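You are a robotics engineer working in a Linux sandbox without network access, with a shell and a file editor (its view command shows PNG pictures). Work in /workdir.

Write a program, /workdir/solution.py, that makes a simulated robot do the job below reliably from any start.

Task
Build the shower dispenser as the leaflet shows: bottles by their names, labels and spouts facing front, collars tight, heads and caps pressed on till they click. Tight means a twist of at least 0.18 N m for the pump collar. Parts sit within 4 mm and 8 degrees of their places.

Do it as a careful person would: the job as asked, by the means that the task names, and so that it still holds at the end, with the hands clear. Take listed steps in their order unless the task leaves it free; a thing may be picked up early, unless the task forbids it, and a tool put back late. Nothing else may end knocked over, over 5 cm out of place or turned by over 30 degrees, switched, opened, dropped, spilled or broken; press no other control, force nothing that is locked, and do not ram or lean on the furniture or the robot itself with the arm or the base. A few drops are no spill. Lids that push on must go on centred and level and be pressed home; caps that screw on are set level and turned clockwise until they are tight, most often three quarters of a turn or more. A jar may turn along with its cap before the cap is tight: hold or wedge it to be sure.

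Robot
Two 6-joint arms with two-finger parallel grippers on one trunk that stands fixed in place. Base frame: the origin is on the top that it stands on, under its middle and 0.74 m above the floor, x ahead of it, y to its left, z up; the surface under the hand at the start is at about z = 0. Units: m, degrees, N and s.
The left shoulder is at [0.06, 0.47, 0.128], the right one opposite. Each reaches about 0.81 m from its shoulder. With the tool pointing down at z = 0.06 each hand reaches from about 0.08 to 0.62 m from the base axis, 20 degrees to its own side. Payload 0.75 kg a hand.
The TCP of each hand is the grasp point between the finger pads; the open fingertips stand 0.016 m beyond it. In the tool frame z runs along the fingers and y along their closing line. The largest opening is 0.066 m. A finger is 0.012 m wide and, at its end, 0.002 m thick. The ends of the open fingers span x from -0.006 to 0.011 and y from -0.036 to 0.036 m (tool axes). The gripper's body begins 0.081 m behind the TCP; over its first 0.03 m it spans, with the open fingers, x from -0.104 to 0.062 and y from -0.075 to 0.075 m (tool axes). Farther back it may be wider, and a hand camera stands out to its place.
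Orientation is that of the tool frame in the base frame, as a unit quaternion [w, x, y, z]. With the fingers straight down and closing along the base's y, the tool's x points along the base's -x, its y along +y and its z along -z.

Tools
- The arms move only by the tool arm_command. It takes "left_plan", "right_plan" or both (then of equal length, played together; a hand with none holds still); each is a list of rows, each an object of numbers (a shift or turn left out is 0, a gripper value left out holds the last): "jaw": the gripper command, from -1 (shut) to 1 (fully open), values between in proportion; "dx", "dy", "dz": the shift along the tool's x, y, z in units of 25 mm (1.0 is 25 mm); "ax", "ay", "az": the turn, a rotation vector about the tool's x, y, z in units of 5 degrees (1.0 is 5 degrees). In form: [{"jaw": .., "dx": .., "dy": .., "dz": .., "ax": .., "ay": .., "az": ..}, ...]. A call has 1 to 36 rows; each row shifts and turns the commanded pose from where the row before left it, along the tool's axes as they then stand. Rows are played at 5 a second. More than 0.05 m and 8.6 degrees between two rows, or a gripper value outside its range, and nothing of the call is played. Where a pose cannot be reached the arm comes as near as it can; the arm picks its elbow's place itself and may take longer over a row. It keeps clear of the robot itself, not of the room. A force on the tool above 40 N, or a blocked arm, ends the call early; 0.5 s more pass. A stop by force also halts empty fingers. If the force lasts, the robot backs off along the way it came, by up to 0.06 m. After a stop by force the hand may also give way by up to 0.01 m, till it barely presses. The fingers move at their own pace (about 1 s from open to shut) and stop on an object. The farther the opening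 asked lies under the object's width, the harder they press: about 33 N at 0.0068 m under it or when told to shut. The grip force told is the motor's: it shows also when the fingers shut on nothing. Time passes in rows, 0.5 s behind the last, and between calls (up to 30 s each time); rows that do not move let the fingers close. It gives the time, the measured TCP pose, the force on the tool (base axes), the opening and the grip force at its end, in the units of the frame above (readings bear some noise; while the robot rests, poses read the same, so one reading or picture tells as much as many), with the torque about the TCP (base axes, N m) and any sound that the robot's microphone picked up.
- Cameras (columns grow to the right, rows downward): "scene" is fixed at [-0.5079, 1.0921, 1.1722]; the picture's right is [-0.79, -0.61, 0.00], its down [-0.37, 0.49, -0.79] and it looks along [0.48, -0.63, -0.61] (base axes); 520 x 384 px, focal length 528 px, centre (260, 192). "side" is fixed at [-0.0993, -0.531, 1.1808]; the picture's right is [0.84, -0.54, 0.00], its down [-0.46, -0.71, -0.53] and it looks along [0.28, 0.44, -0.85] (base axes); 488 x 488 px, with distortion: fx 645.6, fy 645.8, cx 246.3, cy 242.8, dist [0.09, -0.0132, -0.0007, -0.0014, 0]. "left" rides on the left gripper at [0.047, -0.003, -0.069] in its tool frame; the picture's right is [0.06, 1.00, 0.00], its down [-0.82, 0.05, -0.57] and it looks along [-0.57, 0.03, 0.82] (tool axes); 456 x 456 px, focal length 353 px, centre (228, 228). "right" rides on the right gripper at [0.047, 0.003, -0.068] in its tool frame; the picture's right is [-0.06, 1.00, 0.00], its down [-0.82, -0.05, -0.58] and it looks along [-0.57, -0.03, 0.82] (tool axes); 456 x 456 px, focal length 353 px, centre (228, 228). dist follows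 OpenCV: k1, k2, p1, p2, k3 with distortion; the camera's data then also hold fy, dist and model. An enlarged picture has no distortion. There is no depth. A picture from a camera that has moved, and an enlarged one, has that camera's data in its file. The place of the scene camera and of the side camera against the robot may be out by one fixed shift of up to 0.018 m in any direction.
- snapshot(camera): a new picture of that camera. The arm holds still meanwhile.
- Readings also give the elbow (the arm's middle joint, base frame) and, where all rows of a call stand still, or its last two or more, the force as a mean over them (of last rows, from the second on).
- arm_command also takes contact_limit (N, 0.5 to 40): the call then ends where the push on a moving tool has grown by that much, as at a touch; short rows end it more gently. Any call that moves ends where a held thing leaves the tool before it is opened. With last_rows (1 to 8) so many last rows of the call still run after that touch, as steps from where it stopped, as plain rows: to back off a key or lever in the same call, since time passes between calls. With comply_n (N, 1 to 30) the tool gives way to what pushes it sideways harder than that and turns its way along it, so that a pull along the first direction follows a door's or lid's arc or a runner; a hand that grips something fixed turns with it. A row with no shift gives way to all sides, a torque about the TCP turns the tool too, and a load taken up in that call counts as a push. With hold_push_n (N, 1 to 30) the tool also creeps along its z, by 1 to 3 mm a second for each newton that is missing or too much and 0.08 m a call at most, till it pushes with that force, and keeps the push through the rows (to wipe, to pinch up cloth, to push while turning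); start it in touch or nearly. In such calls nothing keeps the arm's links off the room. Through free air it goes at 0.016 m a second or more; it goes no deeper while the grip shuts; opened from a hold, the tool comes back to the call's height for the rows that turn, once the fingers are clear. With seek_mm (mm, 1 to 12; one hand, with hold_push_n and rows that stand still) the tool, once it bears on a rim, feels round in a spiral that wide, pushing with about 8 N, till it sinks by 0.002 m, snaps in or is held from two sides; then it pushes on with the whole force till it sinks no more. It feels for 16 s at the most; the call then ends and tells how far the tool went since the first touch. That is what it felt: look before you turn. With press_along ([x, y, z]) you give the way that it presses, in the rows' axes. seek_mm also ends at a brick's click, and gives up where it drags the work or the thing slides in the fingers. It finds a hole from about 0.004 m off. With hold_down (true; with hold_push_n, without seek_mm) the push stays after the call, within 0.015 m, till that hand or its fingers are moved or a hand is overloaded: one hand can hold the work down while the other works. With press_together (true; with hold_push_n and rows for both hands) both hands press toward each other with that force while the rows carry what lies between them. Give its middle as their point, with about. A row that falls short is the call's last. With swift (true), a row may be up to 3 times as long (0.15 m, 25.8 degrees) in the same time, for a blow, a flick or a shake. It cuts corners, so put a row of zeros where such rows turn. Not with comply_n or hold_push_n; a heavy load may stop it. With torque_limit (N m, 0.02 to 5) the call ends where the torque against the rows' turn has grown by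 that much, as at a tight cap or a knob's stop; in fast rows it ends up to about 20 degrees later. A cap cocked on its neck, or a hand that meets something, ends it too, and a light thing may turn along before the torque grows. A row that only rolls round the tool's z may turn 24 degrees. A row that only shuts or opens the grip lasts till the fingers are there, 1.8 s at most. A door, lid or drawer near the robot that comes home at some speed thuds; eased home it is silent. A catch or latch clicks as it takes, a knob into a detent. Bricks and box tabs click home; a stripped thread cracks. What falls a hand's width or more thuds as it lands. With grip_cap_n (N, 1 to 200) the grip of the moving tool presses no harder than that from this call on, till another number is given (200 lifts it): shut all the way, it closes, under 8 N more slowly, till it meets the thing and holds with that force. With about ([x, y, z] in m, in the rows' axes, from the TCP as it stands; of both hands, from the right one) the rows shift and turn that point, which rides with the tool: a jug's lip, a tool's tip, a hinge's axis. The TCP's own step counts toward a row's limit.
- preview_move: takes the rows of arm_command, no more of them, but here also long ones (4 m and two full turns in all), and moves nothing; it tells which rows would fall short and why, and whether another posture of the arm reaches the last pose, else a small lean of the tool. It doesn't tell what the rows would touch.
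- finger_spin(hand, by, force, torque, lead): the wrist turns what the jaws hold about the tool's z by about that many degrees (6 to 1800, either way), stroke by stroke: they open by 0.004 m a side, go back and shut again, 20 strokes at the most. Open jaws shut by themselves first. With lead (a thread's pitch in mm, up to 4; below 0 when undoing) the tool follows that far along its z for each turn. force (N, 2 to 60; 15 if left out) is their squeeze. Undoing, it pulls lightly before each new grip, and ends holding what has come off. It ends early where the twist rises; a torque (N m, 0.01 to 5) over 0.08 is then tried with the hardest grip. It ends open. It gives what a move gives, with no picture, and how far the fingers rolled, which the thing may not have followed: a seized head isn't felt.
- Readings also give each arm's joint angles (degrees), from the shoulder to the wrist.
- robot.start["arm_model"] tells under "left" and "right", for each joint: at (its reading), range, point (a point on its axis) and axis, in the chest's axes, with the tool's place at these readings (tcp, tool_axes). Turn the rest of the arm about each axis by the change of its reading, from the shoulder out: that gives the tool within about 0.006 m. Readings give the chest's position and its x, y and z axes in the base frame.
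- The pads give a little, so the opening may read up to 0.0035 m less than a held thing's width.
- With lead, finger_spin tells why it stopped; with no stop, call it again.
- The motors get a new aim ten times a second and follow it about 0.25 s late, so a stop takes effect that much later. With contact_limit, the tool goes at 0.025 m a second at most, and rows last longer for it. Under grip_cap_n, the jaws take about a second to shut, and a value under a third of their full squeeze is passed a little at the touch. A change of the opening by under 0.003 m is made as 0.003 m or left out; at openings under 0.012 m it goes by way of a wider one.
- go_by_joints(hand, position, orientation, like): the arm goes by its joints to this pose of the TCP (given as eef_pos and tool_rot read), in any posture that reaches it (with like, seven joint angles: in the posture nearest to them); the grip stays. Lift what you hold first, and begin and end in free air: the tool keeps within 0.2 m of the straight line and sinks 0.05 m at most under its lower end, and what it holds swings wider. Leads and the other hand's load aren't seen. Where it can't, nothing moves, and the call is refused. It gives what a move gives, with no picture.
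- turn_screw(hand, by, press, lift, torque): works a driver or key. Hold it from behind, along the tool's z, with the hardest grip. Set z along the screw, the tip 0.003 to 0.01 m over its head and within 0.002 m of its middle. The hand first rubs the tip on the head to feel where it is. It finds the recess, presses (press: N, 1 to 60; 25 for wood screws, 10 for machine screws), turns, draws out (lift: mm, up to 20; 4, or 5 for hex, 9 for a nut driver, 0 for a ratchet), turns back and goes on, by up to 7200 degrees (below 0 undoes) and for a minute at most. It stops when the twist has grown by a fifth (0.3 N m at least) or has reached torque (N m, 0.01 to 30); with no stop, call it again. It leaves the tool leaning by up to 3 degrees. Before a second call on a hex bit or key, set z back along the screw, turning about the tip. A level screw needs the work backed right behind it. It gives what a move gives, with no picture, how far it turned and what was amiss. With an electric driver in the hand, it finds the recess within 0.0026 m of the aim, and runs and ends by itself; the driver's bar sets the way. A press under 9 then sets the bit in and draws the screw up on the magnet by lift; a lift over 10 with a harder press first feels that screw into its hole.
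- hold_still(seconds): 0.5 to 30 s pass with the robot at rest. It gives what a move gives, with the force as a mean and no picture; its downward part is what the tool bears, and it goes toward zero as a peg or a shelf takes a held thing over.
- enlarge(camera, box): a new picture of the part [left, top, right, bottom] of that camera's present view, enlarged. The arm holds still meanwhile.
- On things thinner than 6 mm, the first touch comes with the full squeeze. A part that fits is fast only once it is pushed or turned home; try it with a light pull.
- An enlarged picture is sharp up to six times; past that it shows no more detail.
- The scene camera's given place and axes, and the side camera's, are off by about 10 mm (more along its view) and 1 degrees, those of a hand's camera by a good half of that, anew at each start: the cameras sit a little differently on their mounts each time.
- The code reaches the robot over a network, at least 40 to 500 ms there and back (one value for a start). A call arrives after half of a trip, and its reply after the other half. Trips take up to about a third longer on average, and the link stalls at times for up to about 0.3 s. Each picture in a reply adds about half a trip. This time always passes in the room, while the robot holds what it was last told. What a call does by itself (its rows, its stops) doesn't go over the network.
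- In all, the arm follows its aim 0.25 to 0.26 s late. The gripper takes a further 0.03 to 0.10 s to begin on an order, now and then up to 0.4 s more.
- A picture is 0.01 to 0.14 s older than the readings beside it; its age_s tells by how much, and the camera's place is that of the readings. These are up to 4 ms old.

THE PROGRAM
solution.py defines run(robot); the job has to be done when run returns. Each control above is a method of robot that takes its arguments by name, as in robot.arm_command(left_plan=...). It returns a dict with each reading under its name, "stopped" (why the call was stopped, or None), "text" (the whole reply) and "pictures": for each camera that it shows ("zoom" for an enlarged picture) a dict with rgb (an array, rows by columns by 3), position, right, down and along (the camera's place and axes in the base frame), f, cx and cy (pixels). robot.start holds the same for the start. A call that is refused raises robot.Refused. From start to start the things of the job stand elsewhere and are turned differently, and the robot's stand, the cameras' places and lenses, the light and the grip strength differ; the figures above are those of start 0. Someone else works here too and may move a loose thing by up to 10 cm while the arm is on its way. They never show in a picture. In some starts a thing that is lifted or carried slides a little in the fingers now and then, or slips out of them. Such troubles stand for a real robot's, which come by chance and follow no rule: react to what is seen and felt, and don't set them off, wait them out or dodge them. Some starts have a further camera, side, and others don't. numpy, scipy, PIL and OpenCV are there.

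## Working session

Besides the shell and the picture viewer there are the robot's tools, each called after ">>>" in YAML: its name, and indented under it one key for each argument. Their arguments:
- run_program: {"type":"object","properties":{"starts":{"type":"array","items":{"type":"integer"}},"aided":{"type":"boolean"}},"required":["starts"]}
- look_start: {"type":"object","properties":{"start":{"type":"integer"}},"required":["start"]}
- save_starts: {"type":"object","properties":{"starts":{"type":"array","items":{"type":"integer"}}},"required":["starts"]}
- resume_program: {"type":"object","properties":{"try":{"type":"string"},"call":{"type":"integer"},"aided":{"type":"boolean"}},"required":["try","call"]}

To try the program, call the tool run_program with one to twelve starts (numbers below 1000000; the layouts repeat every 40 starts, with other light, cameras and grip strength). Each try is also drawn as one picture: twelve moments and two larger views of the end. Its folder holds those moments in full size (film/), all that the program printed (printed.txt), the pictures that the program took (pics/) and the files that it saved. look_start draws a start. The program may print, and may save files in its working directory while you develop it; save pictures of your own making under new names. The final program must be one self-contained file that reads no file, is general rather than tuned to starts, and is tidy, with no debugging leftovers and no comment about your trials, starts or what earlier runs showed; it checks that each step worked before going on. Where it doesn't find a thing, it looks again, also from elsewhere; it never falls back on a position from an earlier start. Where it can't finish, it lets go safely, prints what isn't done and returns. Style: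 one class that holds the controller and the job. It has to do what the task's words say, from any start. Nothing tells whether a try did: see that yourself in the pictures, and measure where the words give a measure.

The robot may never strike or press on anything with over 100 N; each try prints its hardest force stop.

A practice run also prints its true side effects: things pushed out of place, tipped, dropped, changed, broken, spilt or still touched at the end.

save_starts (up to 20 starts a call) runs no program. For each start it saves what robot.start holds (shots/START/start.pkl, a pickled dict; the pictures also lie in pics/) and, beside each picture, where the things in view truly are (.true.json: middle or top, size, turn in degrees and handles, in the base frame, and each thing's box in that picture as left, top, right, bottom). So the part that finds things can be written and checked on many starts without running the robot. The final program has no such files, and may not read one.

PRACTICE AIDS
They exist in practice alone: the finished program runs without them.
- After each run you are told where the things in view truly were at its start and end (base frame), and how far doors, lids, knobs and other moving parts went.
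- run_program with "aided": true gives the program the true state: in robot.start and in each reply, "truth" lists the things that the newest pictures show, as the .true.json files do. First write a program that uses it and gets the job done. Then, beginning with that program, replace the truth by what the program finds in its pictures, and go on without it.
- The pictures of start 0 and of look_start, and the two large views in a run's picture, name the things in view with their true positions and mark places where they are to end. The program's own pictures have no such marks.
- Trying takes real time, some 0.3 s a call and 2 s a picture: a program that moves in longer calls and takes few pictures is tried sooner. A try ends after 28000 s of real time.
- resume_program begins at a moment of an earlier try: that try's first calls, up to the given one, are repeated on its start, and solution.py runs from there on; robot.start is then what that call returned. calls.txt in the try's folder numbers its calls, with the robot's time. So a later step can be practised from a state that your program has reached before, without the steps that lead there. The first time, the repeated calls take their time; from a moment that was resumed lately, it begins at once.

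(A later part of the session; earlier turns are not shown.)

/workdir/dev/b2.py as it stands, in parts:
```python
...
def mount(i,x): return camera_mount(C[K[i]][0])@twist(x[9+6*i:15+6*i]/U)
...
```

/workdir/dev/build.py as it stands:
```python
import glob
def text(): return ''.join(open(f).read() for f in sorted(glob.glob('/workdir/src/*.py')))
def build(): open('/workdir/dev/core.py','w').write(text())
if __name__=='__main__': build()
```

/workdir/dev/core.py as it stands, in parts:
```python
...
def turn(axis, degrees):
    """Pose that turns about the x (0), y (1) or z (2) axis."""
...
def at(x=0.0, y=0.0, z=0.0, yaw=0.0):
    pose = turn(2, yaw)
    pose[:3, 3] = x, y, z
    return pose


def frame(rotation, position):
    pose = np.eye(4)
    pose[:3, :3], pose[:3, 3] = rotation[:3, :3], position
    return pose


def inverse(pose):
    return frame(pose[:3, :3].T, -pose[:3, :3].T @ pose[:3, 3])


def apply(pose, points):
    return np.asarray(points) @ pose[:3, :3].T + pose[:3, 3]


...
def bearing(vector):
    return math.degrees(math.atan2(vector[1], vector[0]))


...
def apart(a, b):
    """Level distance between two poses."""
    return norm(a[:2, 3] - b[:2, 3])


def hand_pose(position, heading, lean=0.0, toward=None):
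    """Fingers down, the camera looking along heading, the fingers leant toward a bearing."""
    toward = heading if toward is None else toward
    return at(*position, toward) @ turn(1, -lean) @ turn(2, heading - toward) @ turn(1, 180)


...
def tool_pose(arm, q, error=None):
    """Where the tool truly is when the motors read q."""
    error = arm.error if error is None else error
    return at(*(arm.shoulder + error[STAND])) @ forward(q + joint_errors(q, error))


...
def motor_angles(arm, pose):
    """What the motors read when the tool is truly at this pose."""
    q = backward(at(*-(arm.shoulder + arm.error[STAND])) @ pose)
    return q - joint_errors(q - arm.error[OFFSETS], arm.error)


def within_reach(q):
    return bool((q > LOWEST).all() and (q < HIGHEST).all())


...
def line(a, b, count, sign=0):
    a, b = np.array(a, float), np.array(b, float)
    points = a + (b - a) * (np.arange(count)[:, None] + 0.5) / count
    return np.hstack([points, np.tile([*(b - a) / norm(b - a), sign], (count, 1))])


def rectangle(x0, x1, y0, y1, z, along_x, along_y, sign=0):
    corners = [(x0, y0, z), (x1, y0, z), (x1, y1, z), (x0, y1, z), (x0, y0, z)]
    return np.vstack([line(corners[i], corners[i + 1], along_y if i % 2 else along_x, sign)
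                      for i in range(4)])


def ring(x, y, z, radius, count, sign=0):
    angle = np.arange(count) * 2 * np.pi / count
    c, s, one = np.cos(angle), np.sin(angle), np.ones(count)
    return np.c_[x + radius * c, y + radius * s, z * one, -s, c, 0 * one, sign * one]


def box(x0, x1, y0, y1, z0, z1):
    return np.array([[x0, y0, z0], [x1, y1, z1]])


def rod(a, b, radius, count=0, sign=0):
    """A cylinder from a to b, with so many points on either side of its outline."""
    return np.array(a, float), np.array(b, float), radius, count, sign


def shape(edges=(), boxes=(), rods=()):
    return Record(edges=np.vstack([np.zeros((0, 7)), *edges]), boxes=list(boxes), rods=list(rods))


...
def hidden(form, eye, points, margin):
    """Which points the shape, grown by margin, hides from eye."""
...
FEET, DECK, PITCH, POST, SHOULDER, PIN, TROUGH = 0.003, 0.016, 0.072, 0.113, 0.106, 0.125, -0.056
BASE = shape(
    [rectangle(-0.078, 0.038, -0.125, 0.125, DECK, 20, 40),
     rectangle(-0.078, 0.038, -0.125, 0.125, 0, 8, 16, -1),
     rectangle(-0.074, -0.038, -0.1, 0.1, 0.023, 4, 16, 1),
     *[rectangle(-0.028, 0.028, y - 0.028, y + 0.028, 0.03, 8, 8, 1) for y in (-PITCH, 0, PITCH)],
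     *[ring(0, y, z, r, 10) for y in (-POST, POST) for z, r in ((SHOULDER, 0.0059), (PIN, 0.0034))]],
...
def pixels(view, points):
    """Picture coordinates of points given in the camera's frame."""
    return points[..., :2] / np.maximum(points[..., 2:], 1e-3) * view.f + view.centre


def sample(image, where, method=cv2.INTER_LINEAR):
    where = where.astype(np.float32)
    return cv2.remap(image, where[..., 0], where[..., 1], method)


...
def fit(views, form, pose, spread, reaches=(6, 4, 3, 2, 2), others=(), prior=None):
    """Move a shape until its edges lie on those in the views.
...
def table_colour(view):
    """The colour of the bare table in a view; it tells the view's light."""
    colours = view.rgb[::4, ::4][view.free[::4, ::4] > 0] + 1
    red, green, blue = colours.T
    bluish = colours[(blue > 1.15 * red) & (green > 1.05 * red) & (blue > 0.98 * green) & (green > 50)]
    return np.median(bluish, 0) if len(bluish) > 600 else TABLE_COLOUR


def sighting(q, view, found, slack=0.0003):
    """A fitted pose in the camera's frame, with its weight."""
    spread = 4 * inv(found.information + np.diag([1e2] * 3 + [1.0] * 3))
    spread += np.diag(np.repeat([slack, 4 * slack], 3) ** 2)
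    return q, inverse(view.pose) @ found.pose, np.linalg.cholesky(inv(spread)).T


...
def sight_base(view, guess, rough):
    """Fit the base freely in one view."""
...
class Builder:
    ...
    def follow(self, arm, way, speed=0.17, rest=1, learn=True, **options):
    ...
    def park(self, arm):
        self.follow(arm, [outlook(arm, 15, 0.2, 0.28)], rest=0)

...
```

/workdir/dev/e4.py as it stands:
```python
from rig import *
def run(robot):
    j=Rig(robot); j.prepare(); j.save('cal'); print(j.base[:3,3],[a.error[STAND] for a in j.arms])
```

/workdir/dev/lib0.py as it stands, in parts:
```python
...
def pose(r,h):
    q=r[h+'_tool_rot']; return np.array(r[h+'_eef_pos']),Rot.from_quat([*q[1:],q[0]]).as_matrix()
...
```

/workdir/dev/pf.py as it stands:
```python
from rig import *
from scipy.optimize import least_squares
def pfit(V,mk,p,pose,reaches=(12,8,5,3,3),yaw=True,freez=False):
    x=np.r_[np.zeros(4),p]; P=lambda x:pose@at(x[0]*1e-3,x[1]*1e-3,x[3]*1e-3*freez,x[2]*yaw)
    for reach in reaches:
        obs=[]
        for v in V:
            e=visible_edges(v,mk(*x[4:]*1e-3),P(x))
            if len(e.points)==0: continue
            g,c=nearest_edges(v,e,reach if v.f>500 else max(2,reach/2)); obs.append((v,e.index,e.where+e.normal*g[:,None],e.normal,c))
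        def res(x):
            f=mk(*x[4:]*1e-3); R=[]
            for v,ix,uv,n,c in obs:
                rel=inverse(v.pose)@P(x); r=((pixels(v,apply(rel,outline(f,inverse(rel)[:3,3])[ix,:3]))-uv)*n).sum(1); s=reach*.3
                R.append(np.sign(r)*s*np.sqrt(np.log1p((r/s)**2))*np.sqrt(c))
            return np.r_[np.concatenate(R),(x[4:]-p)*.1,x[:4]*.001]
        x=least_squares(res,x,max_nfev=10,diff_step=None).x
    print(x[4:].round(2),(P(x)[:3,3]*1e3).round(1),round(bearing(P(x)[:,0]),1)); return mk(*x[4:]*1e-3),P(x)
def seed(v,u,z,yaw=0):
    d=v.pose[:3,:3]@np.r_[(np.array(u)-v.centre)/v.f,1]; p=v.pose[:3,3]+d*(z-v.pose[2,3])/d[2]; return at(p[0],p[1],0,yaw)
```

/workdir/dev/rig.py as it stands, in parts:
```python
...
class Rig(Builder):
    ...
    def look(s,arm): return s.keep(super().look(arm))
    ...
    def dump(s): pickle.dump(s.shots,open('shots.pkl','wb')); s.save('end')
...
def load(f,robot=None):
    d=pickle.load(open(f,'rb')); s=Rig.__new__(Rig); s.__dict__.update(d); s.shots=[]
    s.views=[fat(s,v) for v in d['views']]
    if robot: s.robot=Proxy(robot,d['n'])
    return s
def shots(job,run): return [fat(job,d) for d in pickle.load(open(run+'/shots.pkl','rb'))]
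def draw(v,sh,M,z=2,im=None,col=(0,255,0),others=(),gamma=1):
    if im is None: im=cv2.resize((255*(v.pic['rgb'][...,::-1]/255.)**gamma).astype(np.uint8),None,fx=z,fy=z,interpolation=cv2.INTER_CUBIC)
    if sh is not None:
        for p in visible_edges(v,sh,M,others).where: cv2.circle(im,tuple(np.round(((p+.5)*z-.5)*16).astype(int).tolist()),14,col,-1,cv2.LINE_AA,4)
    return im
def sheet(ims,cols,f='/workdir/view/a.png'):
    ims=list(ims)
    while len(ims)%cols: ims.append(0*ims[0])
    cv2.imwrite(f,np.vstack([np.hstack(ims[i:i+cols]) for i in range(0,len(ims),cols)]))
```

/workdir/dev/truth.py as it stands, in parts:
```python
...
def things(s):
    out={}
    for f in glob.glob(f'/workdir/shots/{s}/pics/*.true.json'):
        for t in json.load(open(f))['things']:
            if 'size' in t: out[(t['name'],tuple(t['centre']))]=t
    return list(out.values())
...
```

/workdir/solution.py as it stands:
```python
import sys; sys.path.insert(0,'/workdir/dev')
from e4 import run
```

View /workdir/view/a.png

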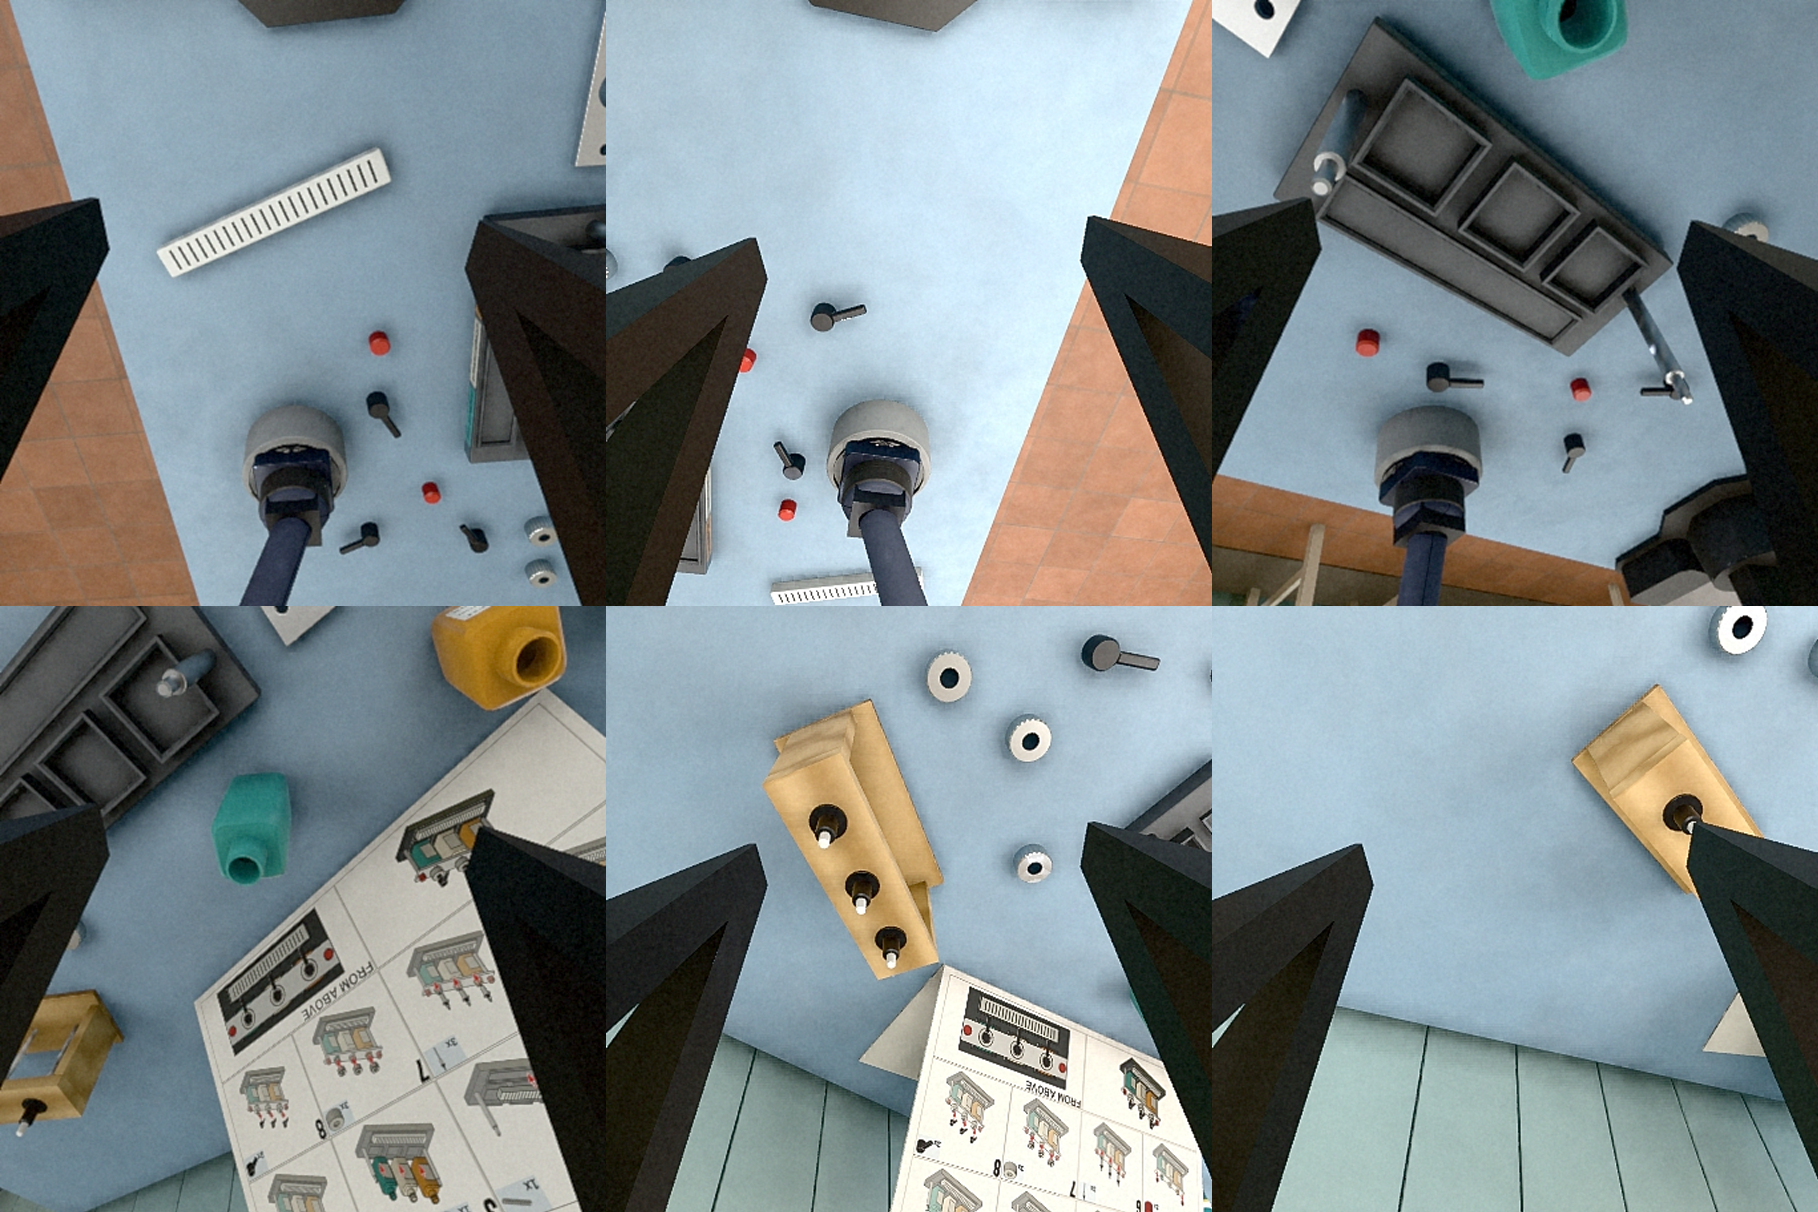

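```bash
cd /workdir/dev; cat > c6.py <<'E'
from pf import *
j=load('../runs/012_start4/cal.ck'); V=j.views
def ray(v,u): d=v.pose[:3,:3]@np.r_[((np.array(u)%606)/1.33-v.centre)/v.f,1]; return v.pose[:3,3],d/norm(d)
def tri(*o):
    A=0;b=0
    for i,u in o: p,d=ray(V[i],u); M=np.eye(3)-np.outer(d,d); A=A+M; b=b+M@p
    return solve(A,b)
def gr(i,u,z=0): p,d=ray(V[i],u); return p+d*(z-p[2])/d[2]
a,b=gr(12,(542,690)),gr(12,(195,1002)); print(a,b,gr(27,(944,965)),gr(27,(860,1061)),norm(a-b))
def leaf(w,top): return shape([line((0,-w,0),(0,w,0),40),line((0,w,0),(top,w,.25),40),line((0,-w,0),(top,-w,.25),40)])
ims=[]
W=[v for v in V]
best=None
for top in(60,80,100,120,140):
    P=at(*(a+b)/2,bearing(a-b)-90); r=fit(W,leaf(norm(a-b)/2,top*1e-3),P,(.003,.003,0,0,0,1),(3,2)); print(top,r.quality)
    if best is None or r.quality>best[0]: best=(r.quality,top)
f1,P1=pfit(W,leaf,[norm(a-b)*500,best[1]],P,reaches=(16,12,8,5,4))
def stand(l,w,h,l2,w2,z2): return shape([rectangle(-w,w,-l,l,z,10,20) for z in(0,h)]+[rectangle(-w2,w2,-l2,l2,z,8,20) for z in(.108,z2)]+[line((x,y,h),(x,y,.108),12) for x in(-w2,w2) for y in(-l2,l2)],[box(-w,w,-l,l,0,h),box(-w2,w2,-l2,l2,h,.108)])
f2,P2=pfit(V[15:],stand,[85,40,8,85,20,100],at(.398,-.202,0,-27),reaches=(16,12,8,5,4))
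def mast(r,h,x0,y0,x1,y1,rp): return shape([ring(0,0,0,r,30),ring(0,0,h,r,30)],[],[rod((0,0,0),(0,0,h),r,8),rod((x0,y0,.13),(x1,y1,.25),rp,20)])
f3,P3=pfit(V,mast,[45,40,0,0,-30,0,17],at(0,0,0),reaches=(40,30,16,12,8,5,4),yaw=False)
ims=[]
for i in(3,18,10,12,27,28):
    im=draw(V[i],f1,P1,z=1.33); draw(V[i],f2,P2,z=1.33,im=im); draw(V[i],f3,P3,z=1.33,im=im); ims.append(im)
sheet([cv2.resize(i,(456,456),interpolation=cv2.INTER_AREA) for i in ims],3)
for s in(0,11,13):
    j=load(f'../runs/012_start{s}/cal.ck'); pfit(j.views,mast,[45,40,0,0,-30,0,17],at(0,0,0),reaches=(40,30,16,12,8,5,4),yaw=False)
E
python c6.py
```

```text
[0.404  0.3798 0.    ] [ 0.4775 -0.0359  0.    ] [ 0.4774 -0.0283  0.    ] [0.6662 0.0064 0.    ] 0.42211107780286744
60 0.4333242682824106
80 0.44261901471398624
100 0.47965663993605095
120 0.5418533008569775
140 0.5932190772186391
[211.05 136.88] [439.  173.7   0. ] 10.1
[ 84.24  39.85   6.5   84.34  25.07 107.4 ] [ 395.6 -200.8    0. ] -27.0
[ 45.81  50.39 -16.86  -1.01 -55.26  -2.61  15.81] [1.5 1.5 0. ] 0.0
[ 44.01  48.75 -13.39  -1.05 -52.92  -5.04  14.99] [ 4.  -1.6  0. ] 0.0
[ 42.93  47.22 -12.81   0.45 -24.3   -7.08  16.26] [1.1 2.2 0. ] 0.0
[ 43.32  47.56 -11.94  -0.02 -51.72  -3.62  15.3 ] [ 8.4 -1.1  0. ] 0.0
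```

View /workdir/view/a.png

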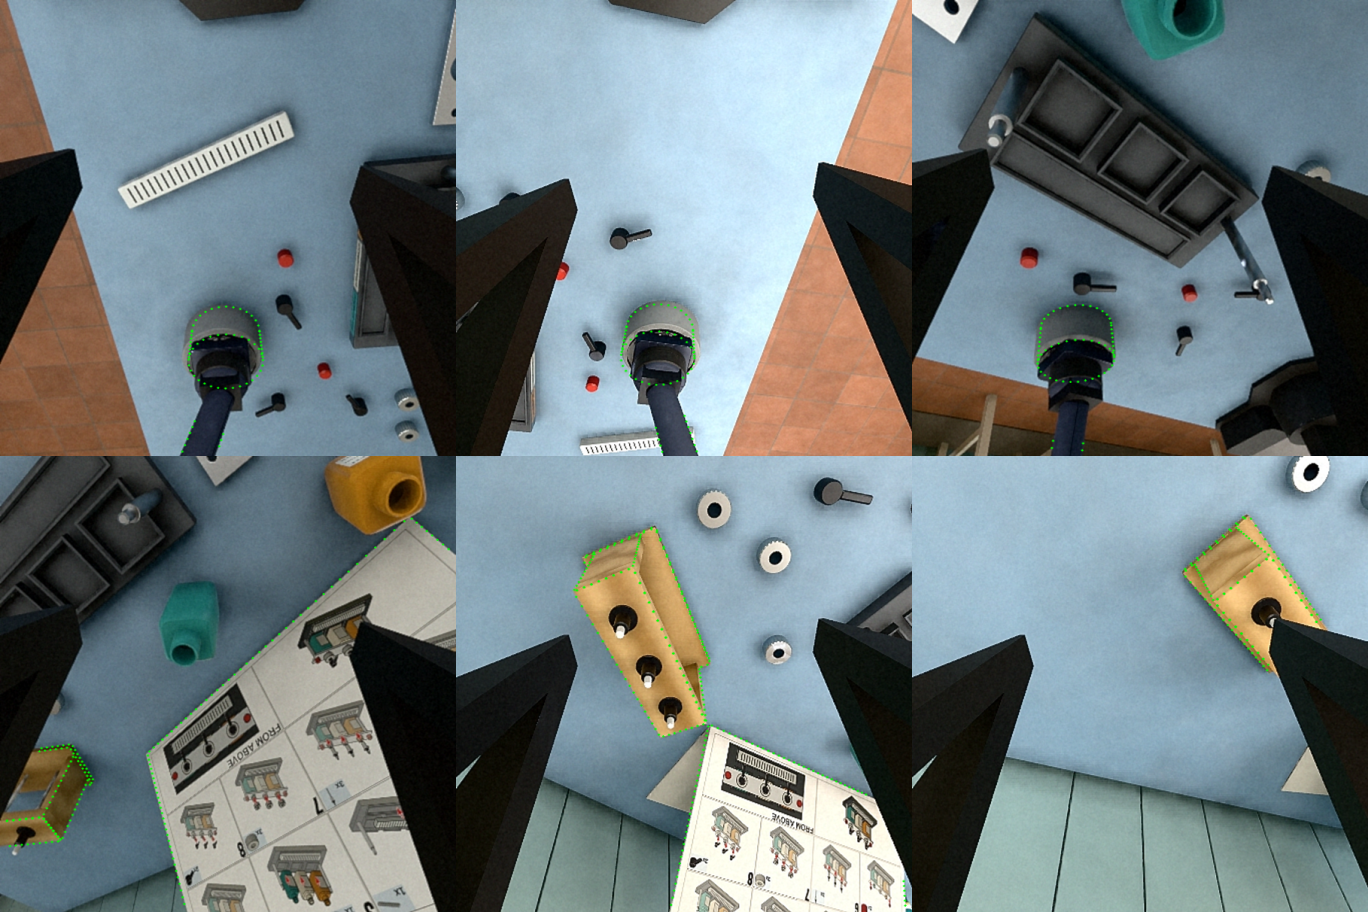

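```bash
cd /workdir; cat > src/22_parts.py <<'E'

# Parts stand upright in their frames, turned as they are to end: labels and spouts toward -x.


def bottle_shape():
    half, corner, top = 0.023, 0.007, 0.085
    flat = half - corner
    corners = list(itertools.product((-flat, flat), repeat=2))
    sides = [line(*apply(turn(2, yaw), [(half, -flat, z), (half, flat, z)]), 8)
             for yaw in (0, 90, 180, 270) for z in (0.001, top)]
    rounds = [ring(x, y, z, corner, 12) for x, y in corners for z in (0.001, top)]
    rounds = [edge[(abs(edge[:, :2]) > flat + 0.001).all(1)] for edge in rounds]
    return shape([*sides, *rounds, ring(0, 0, 0.112, 0.0097, 20), ring(0, 0, 0.112, 0.011, 20)],
                 [box(-half, half, -flat, flat, 0.001, top), box(-flat, flat, -half, half, 0.001, top)],
                 [rod((0, 0, top), (0, 0, 0.09), 0.012), rod((0, 0, 0.09), (0, 0, 0.108), 0.012, 6),
                  rod((0, 0, 0.108), (0, 0, 0.112), 0.011),
                  *[rod((x, y, 0.001), (x, y, top), corner, 14) for x, y in corners]])


BOTTLE = bottle_shape()
GRID = shape([rectangle(-0.013, 0.013, -0.095, 0.095, z, 6, 24, 1) for z in (0.0005, 0.0135)]
             + [line((x, y - 0.001, 0.014), (x, y + 0.001, 0.014), 1, -np.sign(x))
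                for x in (-0.009, 0.009) for y in np.arange(-0.084, 0.085, 0.008)],
             [box(-0.013, 0.013, -0.095, 0.095, 0.0005, 0.0135)])
BAR = shape([rectangle(-0.02, 0.02, -0.124, 0.124, 0.008, 8, 50)]
            + [ring(0, y, 0.008, 0.0135, 24) for y in (-PITCH, 0, PITCH)]
            + [ring(0, y, 0.008, 0.0042, 10) for y in (-POST, POST)],
            [box(-0.02, 0.02, -0.124, 0.124, 0, 0.008)])
CAP = shape([ring(0, 0, 0, 0.009, 20), ring(0, 0, 0.014, 0.009, 20), ring(0, 0, 0.016, 0.007, 16)],
            rods=[rod((0, 0, 0), (0, 0, 0.014), 0.009, 4), rod((0, 0, 0.014), (0, 0, 0.016), 0.007)])
FLANGE = 0.097
PUMP = shape([ring(0, 0, FLANGE, 0.0115, 24, -1), ring(0, 0, FLANGE + 0.002, 0.0115, 24, -1),
              ring(0, 0, 0.117, 0.003, 10, 1), ring(0, 0, 0.1257, 0.003, 10, 1)],
             rods=[rod((0, 0, 0), (0, 0, FLANGE), 0.002, 16),
                   rod((0, 0, FLANGE), (0, 0, FLANGE + 0.002), 0.0115),
                   rod((0, 0, FLANGE + 0.002), (0, 0, 0.116), 0.006, 6, -1),
                   rod((0, 0, 0.117), (0, 0, 0.1257), 0.003, 5, 1)])
COLLAR = shape([ring(0, 0, 0.016, 0.015, 24), ring(0, 0, 0.016, 0.0067, 24, -1)],
               rods=[rod((0, 0, 0), (0, 0, 0.016), 0.016)])
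HEAD = shape([ring(0, 0, 0, 0.0105, 20, -1), ring(0, 0, 0.015, 0.0105, 20, -1),
              ring(0, 0, 0.018, 0.009, 20),
              *[rectangle(-0.0395, -0.011, -0.0037, 0.0037, z, 10, 3, -1) for z in (0.0115, 0.017)]],
             [box(-0.0395, -0.01, -0.0037, 0.0037, 0.0115, 0.017)],
             [rod((0, 0, 0), (0, 0, 0.015), 0.0105, 4, -1), rod((0, 0, 0.015), (0, 0, 0.018), 0.009)])
RACK_TOP, RACK_PITCH = 0.108, 0.05
RACK = shape([rectangle(-0.04, 0.04, -0.085, 0.085, z, 8, 16) for z in (0, 0.006)]
             + [rectangle(-0.025, 0.025, -0.085, 0.085, RACK_TOP, 8, 24)]
             + [line((x, y, 0.006), (x, y, RACK_TOP), 10) for x in (-0.025, 0.025) for y in (-0.085, 0.085)],
             [box(-0.04, 0.04, -0.085, 0.085, 0, 0.006), box(-0.025, 0.025, -0.085, 0.085, 0.006, RACK_TOP)])
LEAFLET_LEAN = turn(1, 28)
LEAFLET = shape([line((0, -0.21, 0), (0, 0.21, 0), 40),
                 *[line((0, y, 0), (0, y, 0.297), 30) for y in (-0.21, 0.21)]],
                [box(0, 0.02, -0.21, 0.21, 0, 0.3)])
MAST = shape(rods=[rod((0, 0, 0), (0, 0, 0.052), 0.048), rod((0, 0, 0.052), (0, 0, 0.125), 0.04),
                   rod((-0.012, 0, 0.125), (-0.16, 0, 0.57), 0.02)])
E
cd dev; cat > tr.py <<'E'
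from rig import *
import truth
FORM={'grid':(GRID,90),'bar':(BAR,90),'bottle':(BOTTLE,90),'cap':(CAP,0),'pump':(PUMP,90),'collar':(COLLAR,0),'head':(HEAD,90)}
def true_parts(j,s):
    T={(t['name'],tuple(t['centre'])):t for t in truth.things(s%40)}; out=[]
    for t in T.values():
        k=t['name'].split()[-1]
        if k in FORM:
            c=t['centre']; out.append((t['name'].split()[0] if k=='bottle' else k,FORM[k][0],at(c[0],c[1],.011*(k=='pump'),t['yaw']+FORM[k][1])))
    return out
RUNS=sorted(glob.glob('/workdir/runs/012_*'),key=lambda r:int(r.split('start')[1]))
E
cat > c7.py <<'E'
from tr import *
import collections
D=collections.defaultdict(list); Q=collections.defaultdict(list)
PT={'grid':[(x,y,.014) for x in(-.011,.011) for y in np.arange(-.08,.09,.02)],'bar':[(0,y,.008) for y in(-.1,-.04,-.03,.03,.04,.1)],'cap':[(0,0,.016),(0,0,.008)],'pump':[(0,0,.1),(0,0,.105)],'collar':ring(0,0,.016,.011,8)[:,:3],'head':[(0,0,.018),(0,0,.009)]}
for run in RUNS:
    s=int(run.split('start')[1]); j=load(run+'/cal.ck'); T=true_parts(j,s); rack=[p for k,f,p in T if k=='pump']; rack=frame(rack[0],np.mean([p[:3,3] for p in rack],0)*[1,1,0])
    for k,f,P in T+[('rack',RACK,rack)]:
        oth=[(g,p) for _,g,p in T if p is not P]+[(BASE,j.base),(MAST,np.eye(4))]+[(RACK,rack)]*(k!='rack')
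        V=[v for v in j.views if norm(v.pose[:3,3]-P[:3,3])<.5]
        r=fit(V,f,P,(.005,.005,0,0,0,3),others=oth); Q[k].append((r.quality,apart(r.pose,P)*1e3))
        pts=apply(r.pose,PT.get(k,[(0,y,.108) for y in(-.075,-.025,.025,.075)] if k=='rack' else [(0,0,.01),(0,0,.08),(0,0,.1)]))
        for v in V:
            u=pixels(v,apply(inverse(v.pose),pts)); ok=sample(v.free,u[None],0)[0]>0
            for g,p in oth: ok&=~hidden(g,apply(inverse(p),v.pose[:3,3]),apply(inverse(p),pts),.001 if k=='pump' else .004)
            if ok.any(): D[k]+=list(np.log((sample(v.rgb,u[None])[0][ok]+5)/(table_colour(v)+5)))
    for v in j.views: D['tab'].append(np.log(table_colour(v)))
for k,v in D.items():
    v=np.array(v); p=lambda x:np.percentile(x,[1,10,50,90,99]).round(2)
    print('%-8s'%k[:8],'G',p(v[:,1]),'R-B',p(v[:,0]-v[:,2]),'R-G',p(v[:,0]-v[:,1]),'G-B',p(v[:,1]-v[:,2]))
for k,v in Q.items(): v=np.array(v); print(k,np.percentile(v[:,0],[0,10,50,100]).round(2),np.percentile(v[:,1],[50,100]).round(1))
E
time python c7.py
```

```text
bar      G [-0.07 -0.01  0.14  0.42  0.65] R-B [0.26 0.29 0.35 0.38 0.44] R-G [0.15 0.17 0.2  0.23 0.25] G-B [0.09 0.11 0.14 0.16 0.2 ]
grid     G [-0.11  0.22  0.36  0.47  0.55] R-B [0.19 0.26 0.31 0.35 0.37] R-G [0.11 0.14 0.17 0.19 0.2 ] G-B [0.08 0.11 0.14 0.16 0.17]
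shampoo  G [-2.48 -1.71 -0.28 -0.01  0.34] R-B [0.33 1.5  2.13 2.76 3.34] R-G [0.17 0.53 0.59 0.79 1.07] G-B [0.15 0.89 1.52 2.14 2.67]
pump     G [-2.67 -2.38 -2.02 -1.22 -0.93] R-B [0.35 0.48 1.32 1.59 1.74] R-G [0.19 0.27 0.51 0.62 0.69] G-B [0.15 0.22 0.79 1.01 1.14]
conditio G [-2.02 -1.7   0.26  0.41  0.49] R-B [0.32 0.38 0.47 1.21 1.62] R-G [0.15 0.2  0.23 0.37 0.52] G-B [0.13 0.18 0.23 0.87 1.19]
shower   G [-1.86 -0.64 -0.25  0.05  0.28] R-B [-1.67 -1.2  -0.73  0.24  0.37] R-G [-1.83 -1.38 -0.9   0.07  0.19] G-B [0.06 0.14 0.18 0.21 0.25]
collar   G [-0.35 -0.1  -0.01  0.22  0.56] R-B [0.14 0.33 0.37 0.43 0.53] R-G [0.07 0.17 0.2  0.23 0.27] G-B [0.08 0.15 0.17 0.2  0.26]
head     G [-2.3  -1.71 -1.06 -0.51 -0.09] R-B [-0.38 -0.01  0.28  0.43  0.57] R-G [-0.25 -0.01  0.17  0.24  0.31] G-B [-0.12  0.    0.11  0.2   0.29]
cap      G [-1.21 -1.05 -0.72 -0.38 -0.24] R-B [0.77 1.03 1.4  1.92 2.25] R-G [0.63 0.84 1.13 1.42 1.56] G-B [0.13 0.17 0.27 0.5  0.73]
rack     G [-0.26 -0.22 -0.13 -0.03  0.02] R-B [0.89 0.95 1.07 1.18 1.35] R-G [0.38 0.39 0.43 0.45 0.47] G-B [0.51 0.55 0.65 0.74 0.87]
tab      G [4.7  4.81 5.02 5.25 5.32] R-B [-0.34 -0.3  -0.22 -0.16 -0.15] R-G [-0.23 -0.19 -0.15 -0.12 -0.1 ] G-B [-0.12 -0.11 -0.07 -0.04 -0.03]
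bar [0.48 0.6  0.7  0.88] [3.2 7.1]
grid [0.37 0.57 0.8  0.92] [3.4 7.1]
shampoo [0.34 0.42 0.47 0.58] [3.  5.6]
pump [0.44 0.5  0.64 0.86] [3.3 6.7]
conditioner [0.42 0.5  0.57 0.67] [3.3 6.9]
shower [0.4  0.43 0.47 0.51] [3.7 8.3]
collar [0.18 0.39 0.45 0.63] [3. 7.]
head [0.19 0.22 0.26 0.62] [2.  9.3]
cap [0.45 0.49 0.59 0.68] [3.3 8.4]
rack [0.66 0.67 0.79 0.86] [3.3 7.2]
real	0m45.906s
user	0m45.668s
sys	0m0.332s
```

```bash
cd /workdir/dev; cat > c8.py <<'E'
from pf import *
run='../runs/009_start1'; j=load(run+'/end.ck'); A=shots(j,run)
S=lambda n:[v for v in A if v.tag.startswith(n)]
ims=[]
def show(V,f,P): ims.extend(draw(v,f,P,z=1,gamma=.7) for v in V if 'zoom' in v.tag)
V=S('pump head'); f,P=pfit(V,lambda r,rt,h,w,l,z1,z0:shape([ring(0,0,.018,rt,24),ring(0,0,h,r,24,-1),ring(0,0,0,r,24,-1),rectangle(.011,l,-w,w,z1,12,4,-1),rectangle(.011,l,-w,w,z0,12,4,-1)],[box(.01,l,-w,w,z0,z1)],[rod((0,0,0),(0,0,h),r,6)]),[10.5,9,16,3.4,39.5,16,10],seed(V[3],(240,136),.015,54)@at(z=-.0035),reaches=(15,8,5,3,3),freez=True); show(V,f,P)
def bottle(ri,c,h,z0):
    w=.023;r=.012
    return shape([ring(0,0,.112,ri,24),ring(0,0,.112,.011,24)]+[line(apply(turn(2,a),(w,-w+c,z)),apply(turn(2,a),(w,w-c,z)),10) for a in(0,90,180,270) for z in(z0,h)],[box(-w,w,-w+c,w-c,z0,h),box(-w+c,w-c,-w,w,z0,h)],[rod((0,0,h),(0,0,.108),r,10)]+[rod((x*(w-c),y*(w-c),z0),(x*(w-c),y*(w-c),h),c,20) for x in(-1,1) for y in(-1,1)])
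V=S('shampoo'); f,P=pfit(V,bottle,[9.7,7,84,1],at(.2917,.1975,-.0035,89),freez=True); show(V,f,P)
V=S('cond'); f,P=pfit(V,bottle,[9.7,7,84,1],at(.389,.250,-.0035,-5),freez=True); show(V,f,P)
sheet(ims,3)
E
python c8.py
```

```text
[10.47  9.03 15.11  3.88 39.88 15.39 15.31] [ 167.5 -380.5   -3.8] 54.1
[10.67 10.83 85.93  3.77] [290.9 196.5  -2.6] 91.4
[10.46  7.27 85.63  0.23] [390.1 249.6  -1.8] -14.2
```

View /workdir/view/a.png

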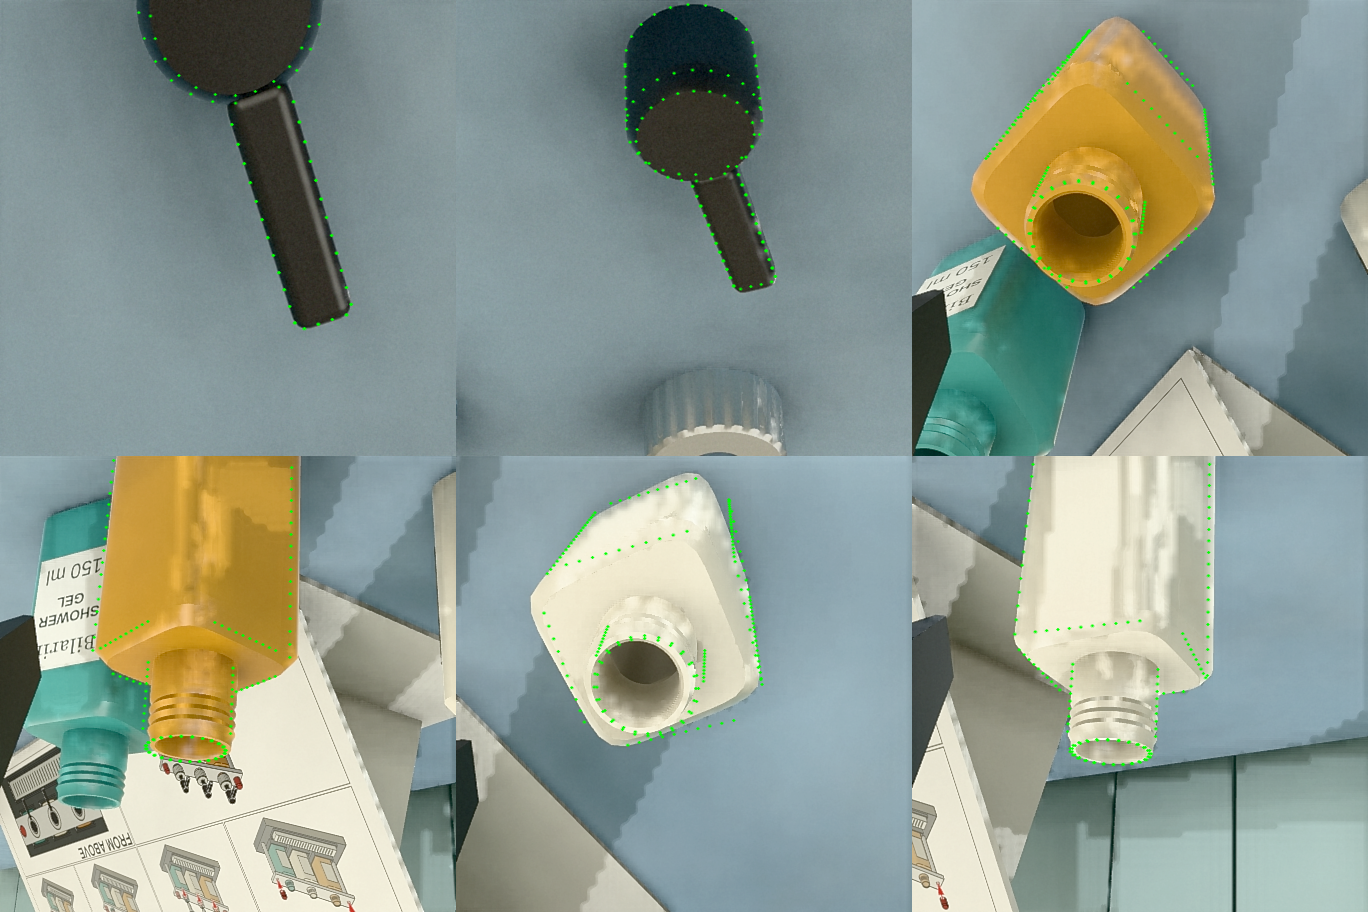

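```bash
cd /workdir/dev; cat > e5.py <<'E'
from rig import *
def run(robot):
    j=load('/workdir/runs/009_start1/cal.ck',robot); rng=np.random.default_rng(0)
    try:
        for arm in j.arms:
            T=j.base[:3,3]+[-.02,0,.03]; az=bearing(T-arm.shoulder); Q=[]
            while len(Q)<36:
                side=rng.choice([0,0,3,10,40])*rng.normal(); P=hand_pose(T,az+rng.choice([0,30,100])*rng.normal(),rng.uniform(-10,50),az+side)@at(*-(arm.mount[:3,3]+rng.uniform(.22,.42)*turn(1,-rng.uniform(18,35))[:3,2]))
                q=motor_angles(arm,P)
                if within_reach(q) and P[2,3]>.175 and P[0,3]<.3 and P[0,3]>.14: Q.append(q)
            for q in sorted(Q,key=lambda q:q[5]):
                j.follow(arm,[q]); j.tag=arm.direction.copy(); j.look(arm)
            j.park(arm)
    finally: j.dump()
E
sed -i 's/e4/e5/' ../solution.py
cat > c9.py <<'E'
from rig import *
run=sorted(glob.glob('../runs/*_start1'))[-1]; j=load(run+'/end.ck'); A=shots(j,run); D=[]
for arm in j.arms:
    S=[]
    for v in A:
        if v.arm is arm:
            f=sight_base(v,j.base,True)
            if f.quality>.6 and f.count>130:
                T0=tool_pose(arm,v.q); T=j.base@inverse(f.pose)@T0; S.append((v.q,v.tag,sighting(v.q,v,f),(turn(2,-v.q[0])[:3,:3]@(T[:3,3]-T0[:3,3])*1e3),motor_angles(arm,T)-v.q))
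    D.append(S); print(arm.name,len(S),np.sqrt(np.mean([s[3]**2 for s in S],0)))
    if arm.name=='left':
        for s in sorted(S,key=lambda s:s[0][3]): print(s[0].round(0),s[3].round(1),s[4].round(2))
pickle.dump((j.arms,j.base,D),open('post.pkl','wb'))
E
```

```text
(no output)
```

>>> resume_program:
  try: "009_start1"
  call: 64
  aided: true

```text
start 1: the program ran to its end; ended at 279 s after 146 calls; force stops 0; side effects: none; picture: runs/013_start1/film.png
truly, at the start (base frame, m): lock bar middle [0.198, 0.236, 0.004], turned -102.0 degrees; drip grid middle [0.051, 0.223, 0.007], turned -77.0 degrees; shampoo dispenser bottle middle [0.304, 0.199, 0.056], turned 89.0 degrees; soap pump middle [0.38, -0.314, 0.074], turned -87.0 degrees; conditioner dispenser bottle middle [0.401, 0.252, 0.056], turned -5.0 degrees; soap pump middle [0.383, -0.364, 0.074], turned -87.0 degrees; shower gel dispenser bottle middle [0.321, 0.123, 0.056], turned -110.0 degrees; soap pump middle [0.385, -0.414, 0.074], turned -87.0 degrees; pump collar middle [0.257, -0.312, 0.008], turned -71.0 degrees; pump head middle [0.095, -0.275, 0.009], turned -112.0 degrees; pump collar middle [0.296, -0.376, 0.008], turned -103.0 degrees; pump head middle [0.171, -0.286, 0.009], turned -85.0 degrees; pump collar middle [0.247, -0.46, 0.008], turned -118.0 degrees; pump head middle [0.189, -0.365, 0.009], turned 144.0 degrees; lock cap middle [0.11, -0.068, 0.008], turned -63.0 degrees; lock cap middle [0.07, -0.157, 0.008], turned -33.0 degrees
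truly, at the end (base frame, m): lock bar middle [0.198, 0.236, 0.004], turned -102.0 degrees; drip grid middle [0.051, 0.223, 0.007], turned -77.0 degrees; shampoo dispenser bottle middle [0.304, 0.199, 0.056], turned 89.0 degrees; soap pump middle [0.38, -0.314, 0.074], turned -87.0 degrees; conditioner dispenser bottle middle [0.401, 0.252, 0.056], turned -5.0 degrees; soap pump middle [0.383, -0.364, 0.074], turned -87.0 degrees; shower gel dispenser bottle middle [0.321, 0.123, 0.056], turned -110.0 degrees; soap pump middle [0.385, -0.414, 0.074], turned -87.0 degrees; pump collar middle [0.257, -0.312, 0.008], turned -71.0 degrees; pump head middle [0.095, -0.275, 0.009], turned -112.0 degrees; pump collar middle [0.296, -0.376, 0.008], turned -103.0 degrees; pump head middle [0.171, -0.286, 0.009], turned -85.0 degrees; pump collar middle [0.247, -0.46, 0.008], turned -118.0 degrees; pump head middle [0.189, -0.365, 0.009], turned 144.0 degrees; lock cap middle [0.11, -0.068, 0.008], turned -63.0 degrees; lock cap middle [0.07, -0.157, 0.008], turned -33.0 degrees
CHECKPOINT end call 210 t 279.1
```

```bash
cd /workdir/dev; python c9.py
```

```text
left 36 [0.5122 0.8939 0.6321]
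[-60.  -3. 102. -13.  54.  50.] [-0.8  0.3 -0.9] [ 0.12 -0.14  0.36 -0.23 -0.21  0.38]
[-65.  -8. 115. -10.  40.  37.] [-0.8 -0.5 -0.3] [ 0.09 -0.17  0.32 -0.55 -0.21  0.54]
[-57.  -6. 100. -10.  49. 118.] [0.3 0.4 0.4] [ 0.22  0.05 -0.1  -0.46  0.1   0.68]
[-67. -14. 104.  -7.  64.  14.] [ 0.1  0.3 -0.2] [ 0.22  0.04  0.03 -0.34 -0.    0.28]
[-67.  -8. 102.  -3.  56.  42.] [ 0.4 -0.  -0.4] [ 0.13  0.03  0.08 -0.33 -0.17  0.24]
[-65.  -7.  97.  -1.  68.  37.] [-0.1 -0.1 -0.6] [-0.   -0.06  0.19 -0.03 -0.2   0.03]
[-69. -23. 121.  -1.  44.  26.] [-0.5 -0.  -0.1] [ 0.31 -0.23  0.33 -0.79 -0.33  0.8 ]
[-73.  24.  51.   0. 104.   6.] [0.3 0.5 0.5] [ 0.1   0.29 -0.56 -0.1   0.44 -0.01]
[-77.  15.  62.   0.  92. -20.] [0.7 0.8 0.9] [ 0.21  0.37 -0.73 -0.25  0.56  0.02]
[-74.  31.  51.   1.  96.   0.] [0.6 0.4 0.5] [ 0.1   0.34 -0.66 -0.15  0.46  0.07]
[-71.   2.  99.   3.  61.  17.] [-0.2 -0.1  0.3] [ 0.11 -0.03 -0.04 -0.27  0.11  0.29]
[-75.  25.  50.   3. 100.   4.] [0.8 0.8 0.3] [ 0.16  0.38 -0.68 -0.16  0.41  0.06]
[-77.  16.  56.   4. 105.  -2.] [0.9 0.9 1.7] [ 0.19  0.62 -1.28 -0.16  0.93  0.01]
[-76. -24. 122.   4.  46.   3.] [-0.3 -0.6 -0. ] [ 0.15 -0.19  0.25 -0.57 -0.31  0.38]
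[-75. -15. 123.   4.  32.   3.] [-0.4 -1.2 -0.3] [ 0.01 -0.16  0.32 -0.64 -0.43  0.55]
[-75. -13. 102.   4.  69.   3.] [0.  0.6 0.6] [ 0.26  0.03 -0.15 -0.32  0.15  0.23]
[-76.  12.  59.   4. 104.   3.] [0.7 1.2 1.3] [ 0.3   0.46 -0.93 -0.29  0.67  0.04]
[-76. -16. 106.   4.  59.   3.] [ 0.4 -0.   0.6] [ 0.21  0.07 -0.17 -0.45  0.09  0.21]
[-76.   6.  91.   4.  66.   2.] [-0.   0.1  0.5] [ 0.11  0.01 -0.11 -0.24  0.14  0.13]
[-76.  13.  76.   4.  72.   2.] [0.6 0.8 0.2] [ 0.22  0.19 -0.32 -0.32  0.23  0.24]
[-76.  25.  58.   4.  94.   2.] [0.4 0.6 0.7] [ 0.11  0.25 -0.53 -0.1   0.42  0.11]
[-77.  -3.  91.   4.  72.  -4.] [0.4 0.5 0.3] [ 0.22  0.1  -0.18 -0.3   0.12  0.15]
[-76.  10.  78.   4.  73.   2.] [0.5 0.3 0.3] [ 0.14  0.13 -0.24 -0.23  0.14  0.16]
[-75.  -7. 105.   4.  51.   2.] [ 0.2 -0.3  0.3] [ 0.13  0.04 -0.12 -0.41  0.08  0.24]
[-76.  22.  68.   4.  84.   2.] [0.3 0.6 0.1] [ 0.16  0.13 -0.24 -0.22  0.19  0.17]
[-76. -13. 107.   4.  60.   2.] [-0.1 -0.   0.6] [ 0.18 -0.02 -0.09 -0.38  0.12  0.25]
[-75.  14.  79.   4.  66.   2.] [0.3 0.4 0.1] [ 0.12  0.11 -0.19 -0.2   0.14  0.18]
[-80.  15.  67.   5.  84. -25.] [0.5 1.  0.7] [ 0.21  0.23 -0.49 -0.23  0.37  0.13]
[-72. -29. 137.   5.  24.  26.] [-0.6 -2.5  1. ] [-0.2  -0.38  0.28 -0.88 -0.36  0.67]
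[-76. -22. 113.   5.  53.   1.] [-0.2 -0.4  0.5] [ 0.09 -0.13  0.06 -0.34 -0.08  0.15]
[-78.  13.  55.   5. 100.  -9.] [1.1 2.5 1.1] [ 0.54  0.59 -1.11 -0.48  0.72  0.21]
[-77. -20. 111.   6.  58.  -0.] [-0.1 -0.   0.4] [ 0.19 -0.07  0.   -0.39 -0.03  0.24]
[-82.   7.  84.   7.  66. -46.] [0.8 1.1 0.4] [ 0.33  0.23 -0.4  -0.5   0.28  0.39]
[-79.   9.  75.   8.  77.  -1.] [0.9 0.9 0.7] [ 0.25  0.32 -0.62 -0.35  0.45  0.19]
[-76. -34. 135.   8.  37.   4.] [-0.2 -2.1 -0.4] [-0.4  -0.28  0.44  0.06 -0.62 -0.28]
[-79.  17.  74.  10.  82.   5.] [0.3 0.4 0.3] [ 0.15  0.12 -0.26 -0.24  0.21  0.19]
right 36 [0.4003 0.6087 0.6834]
```

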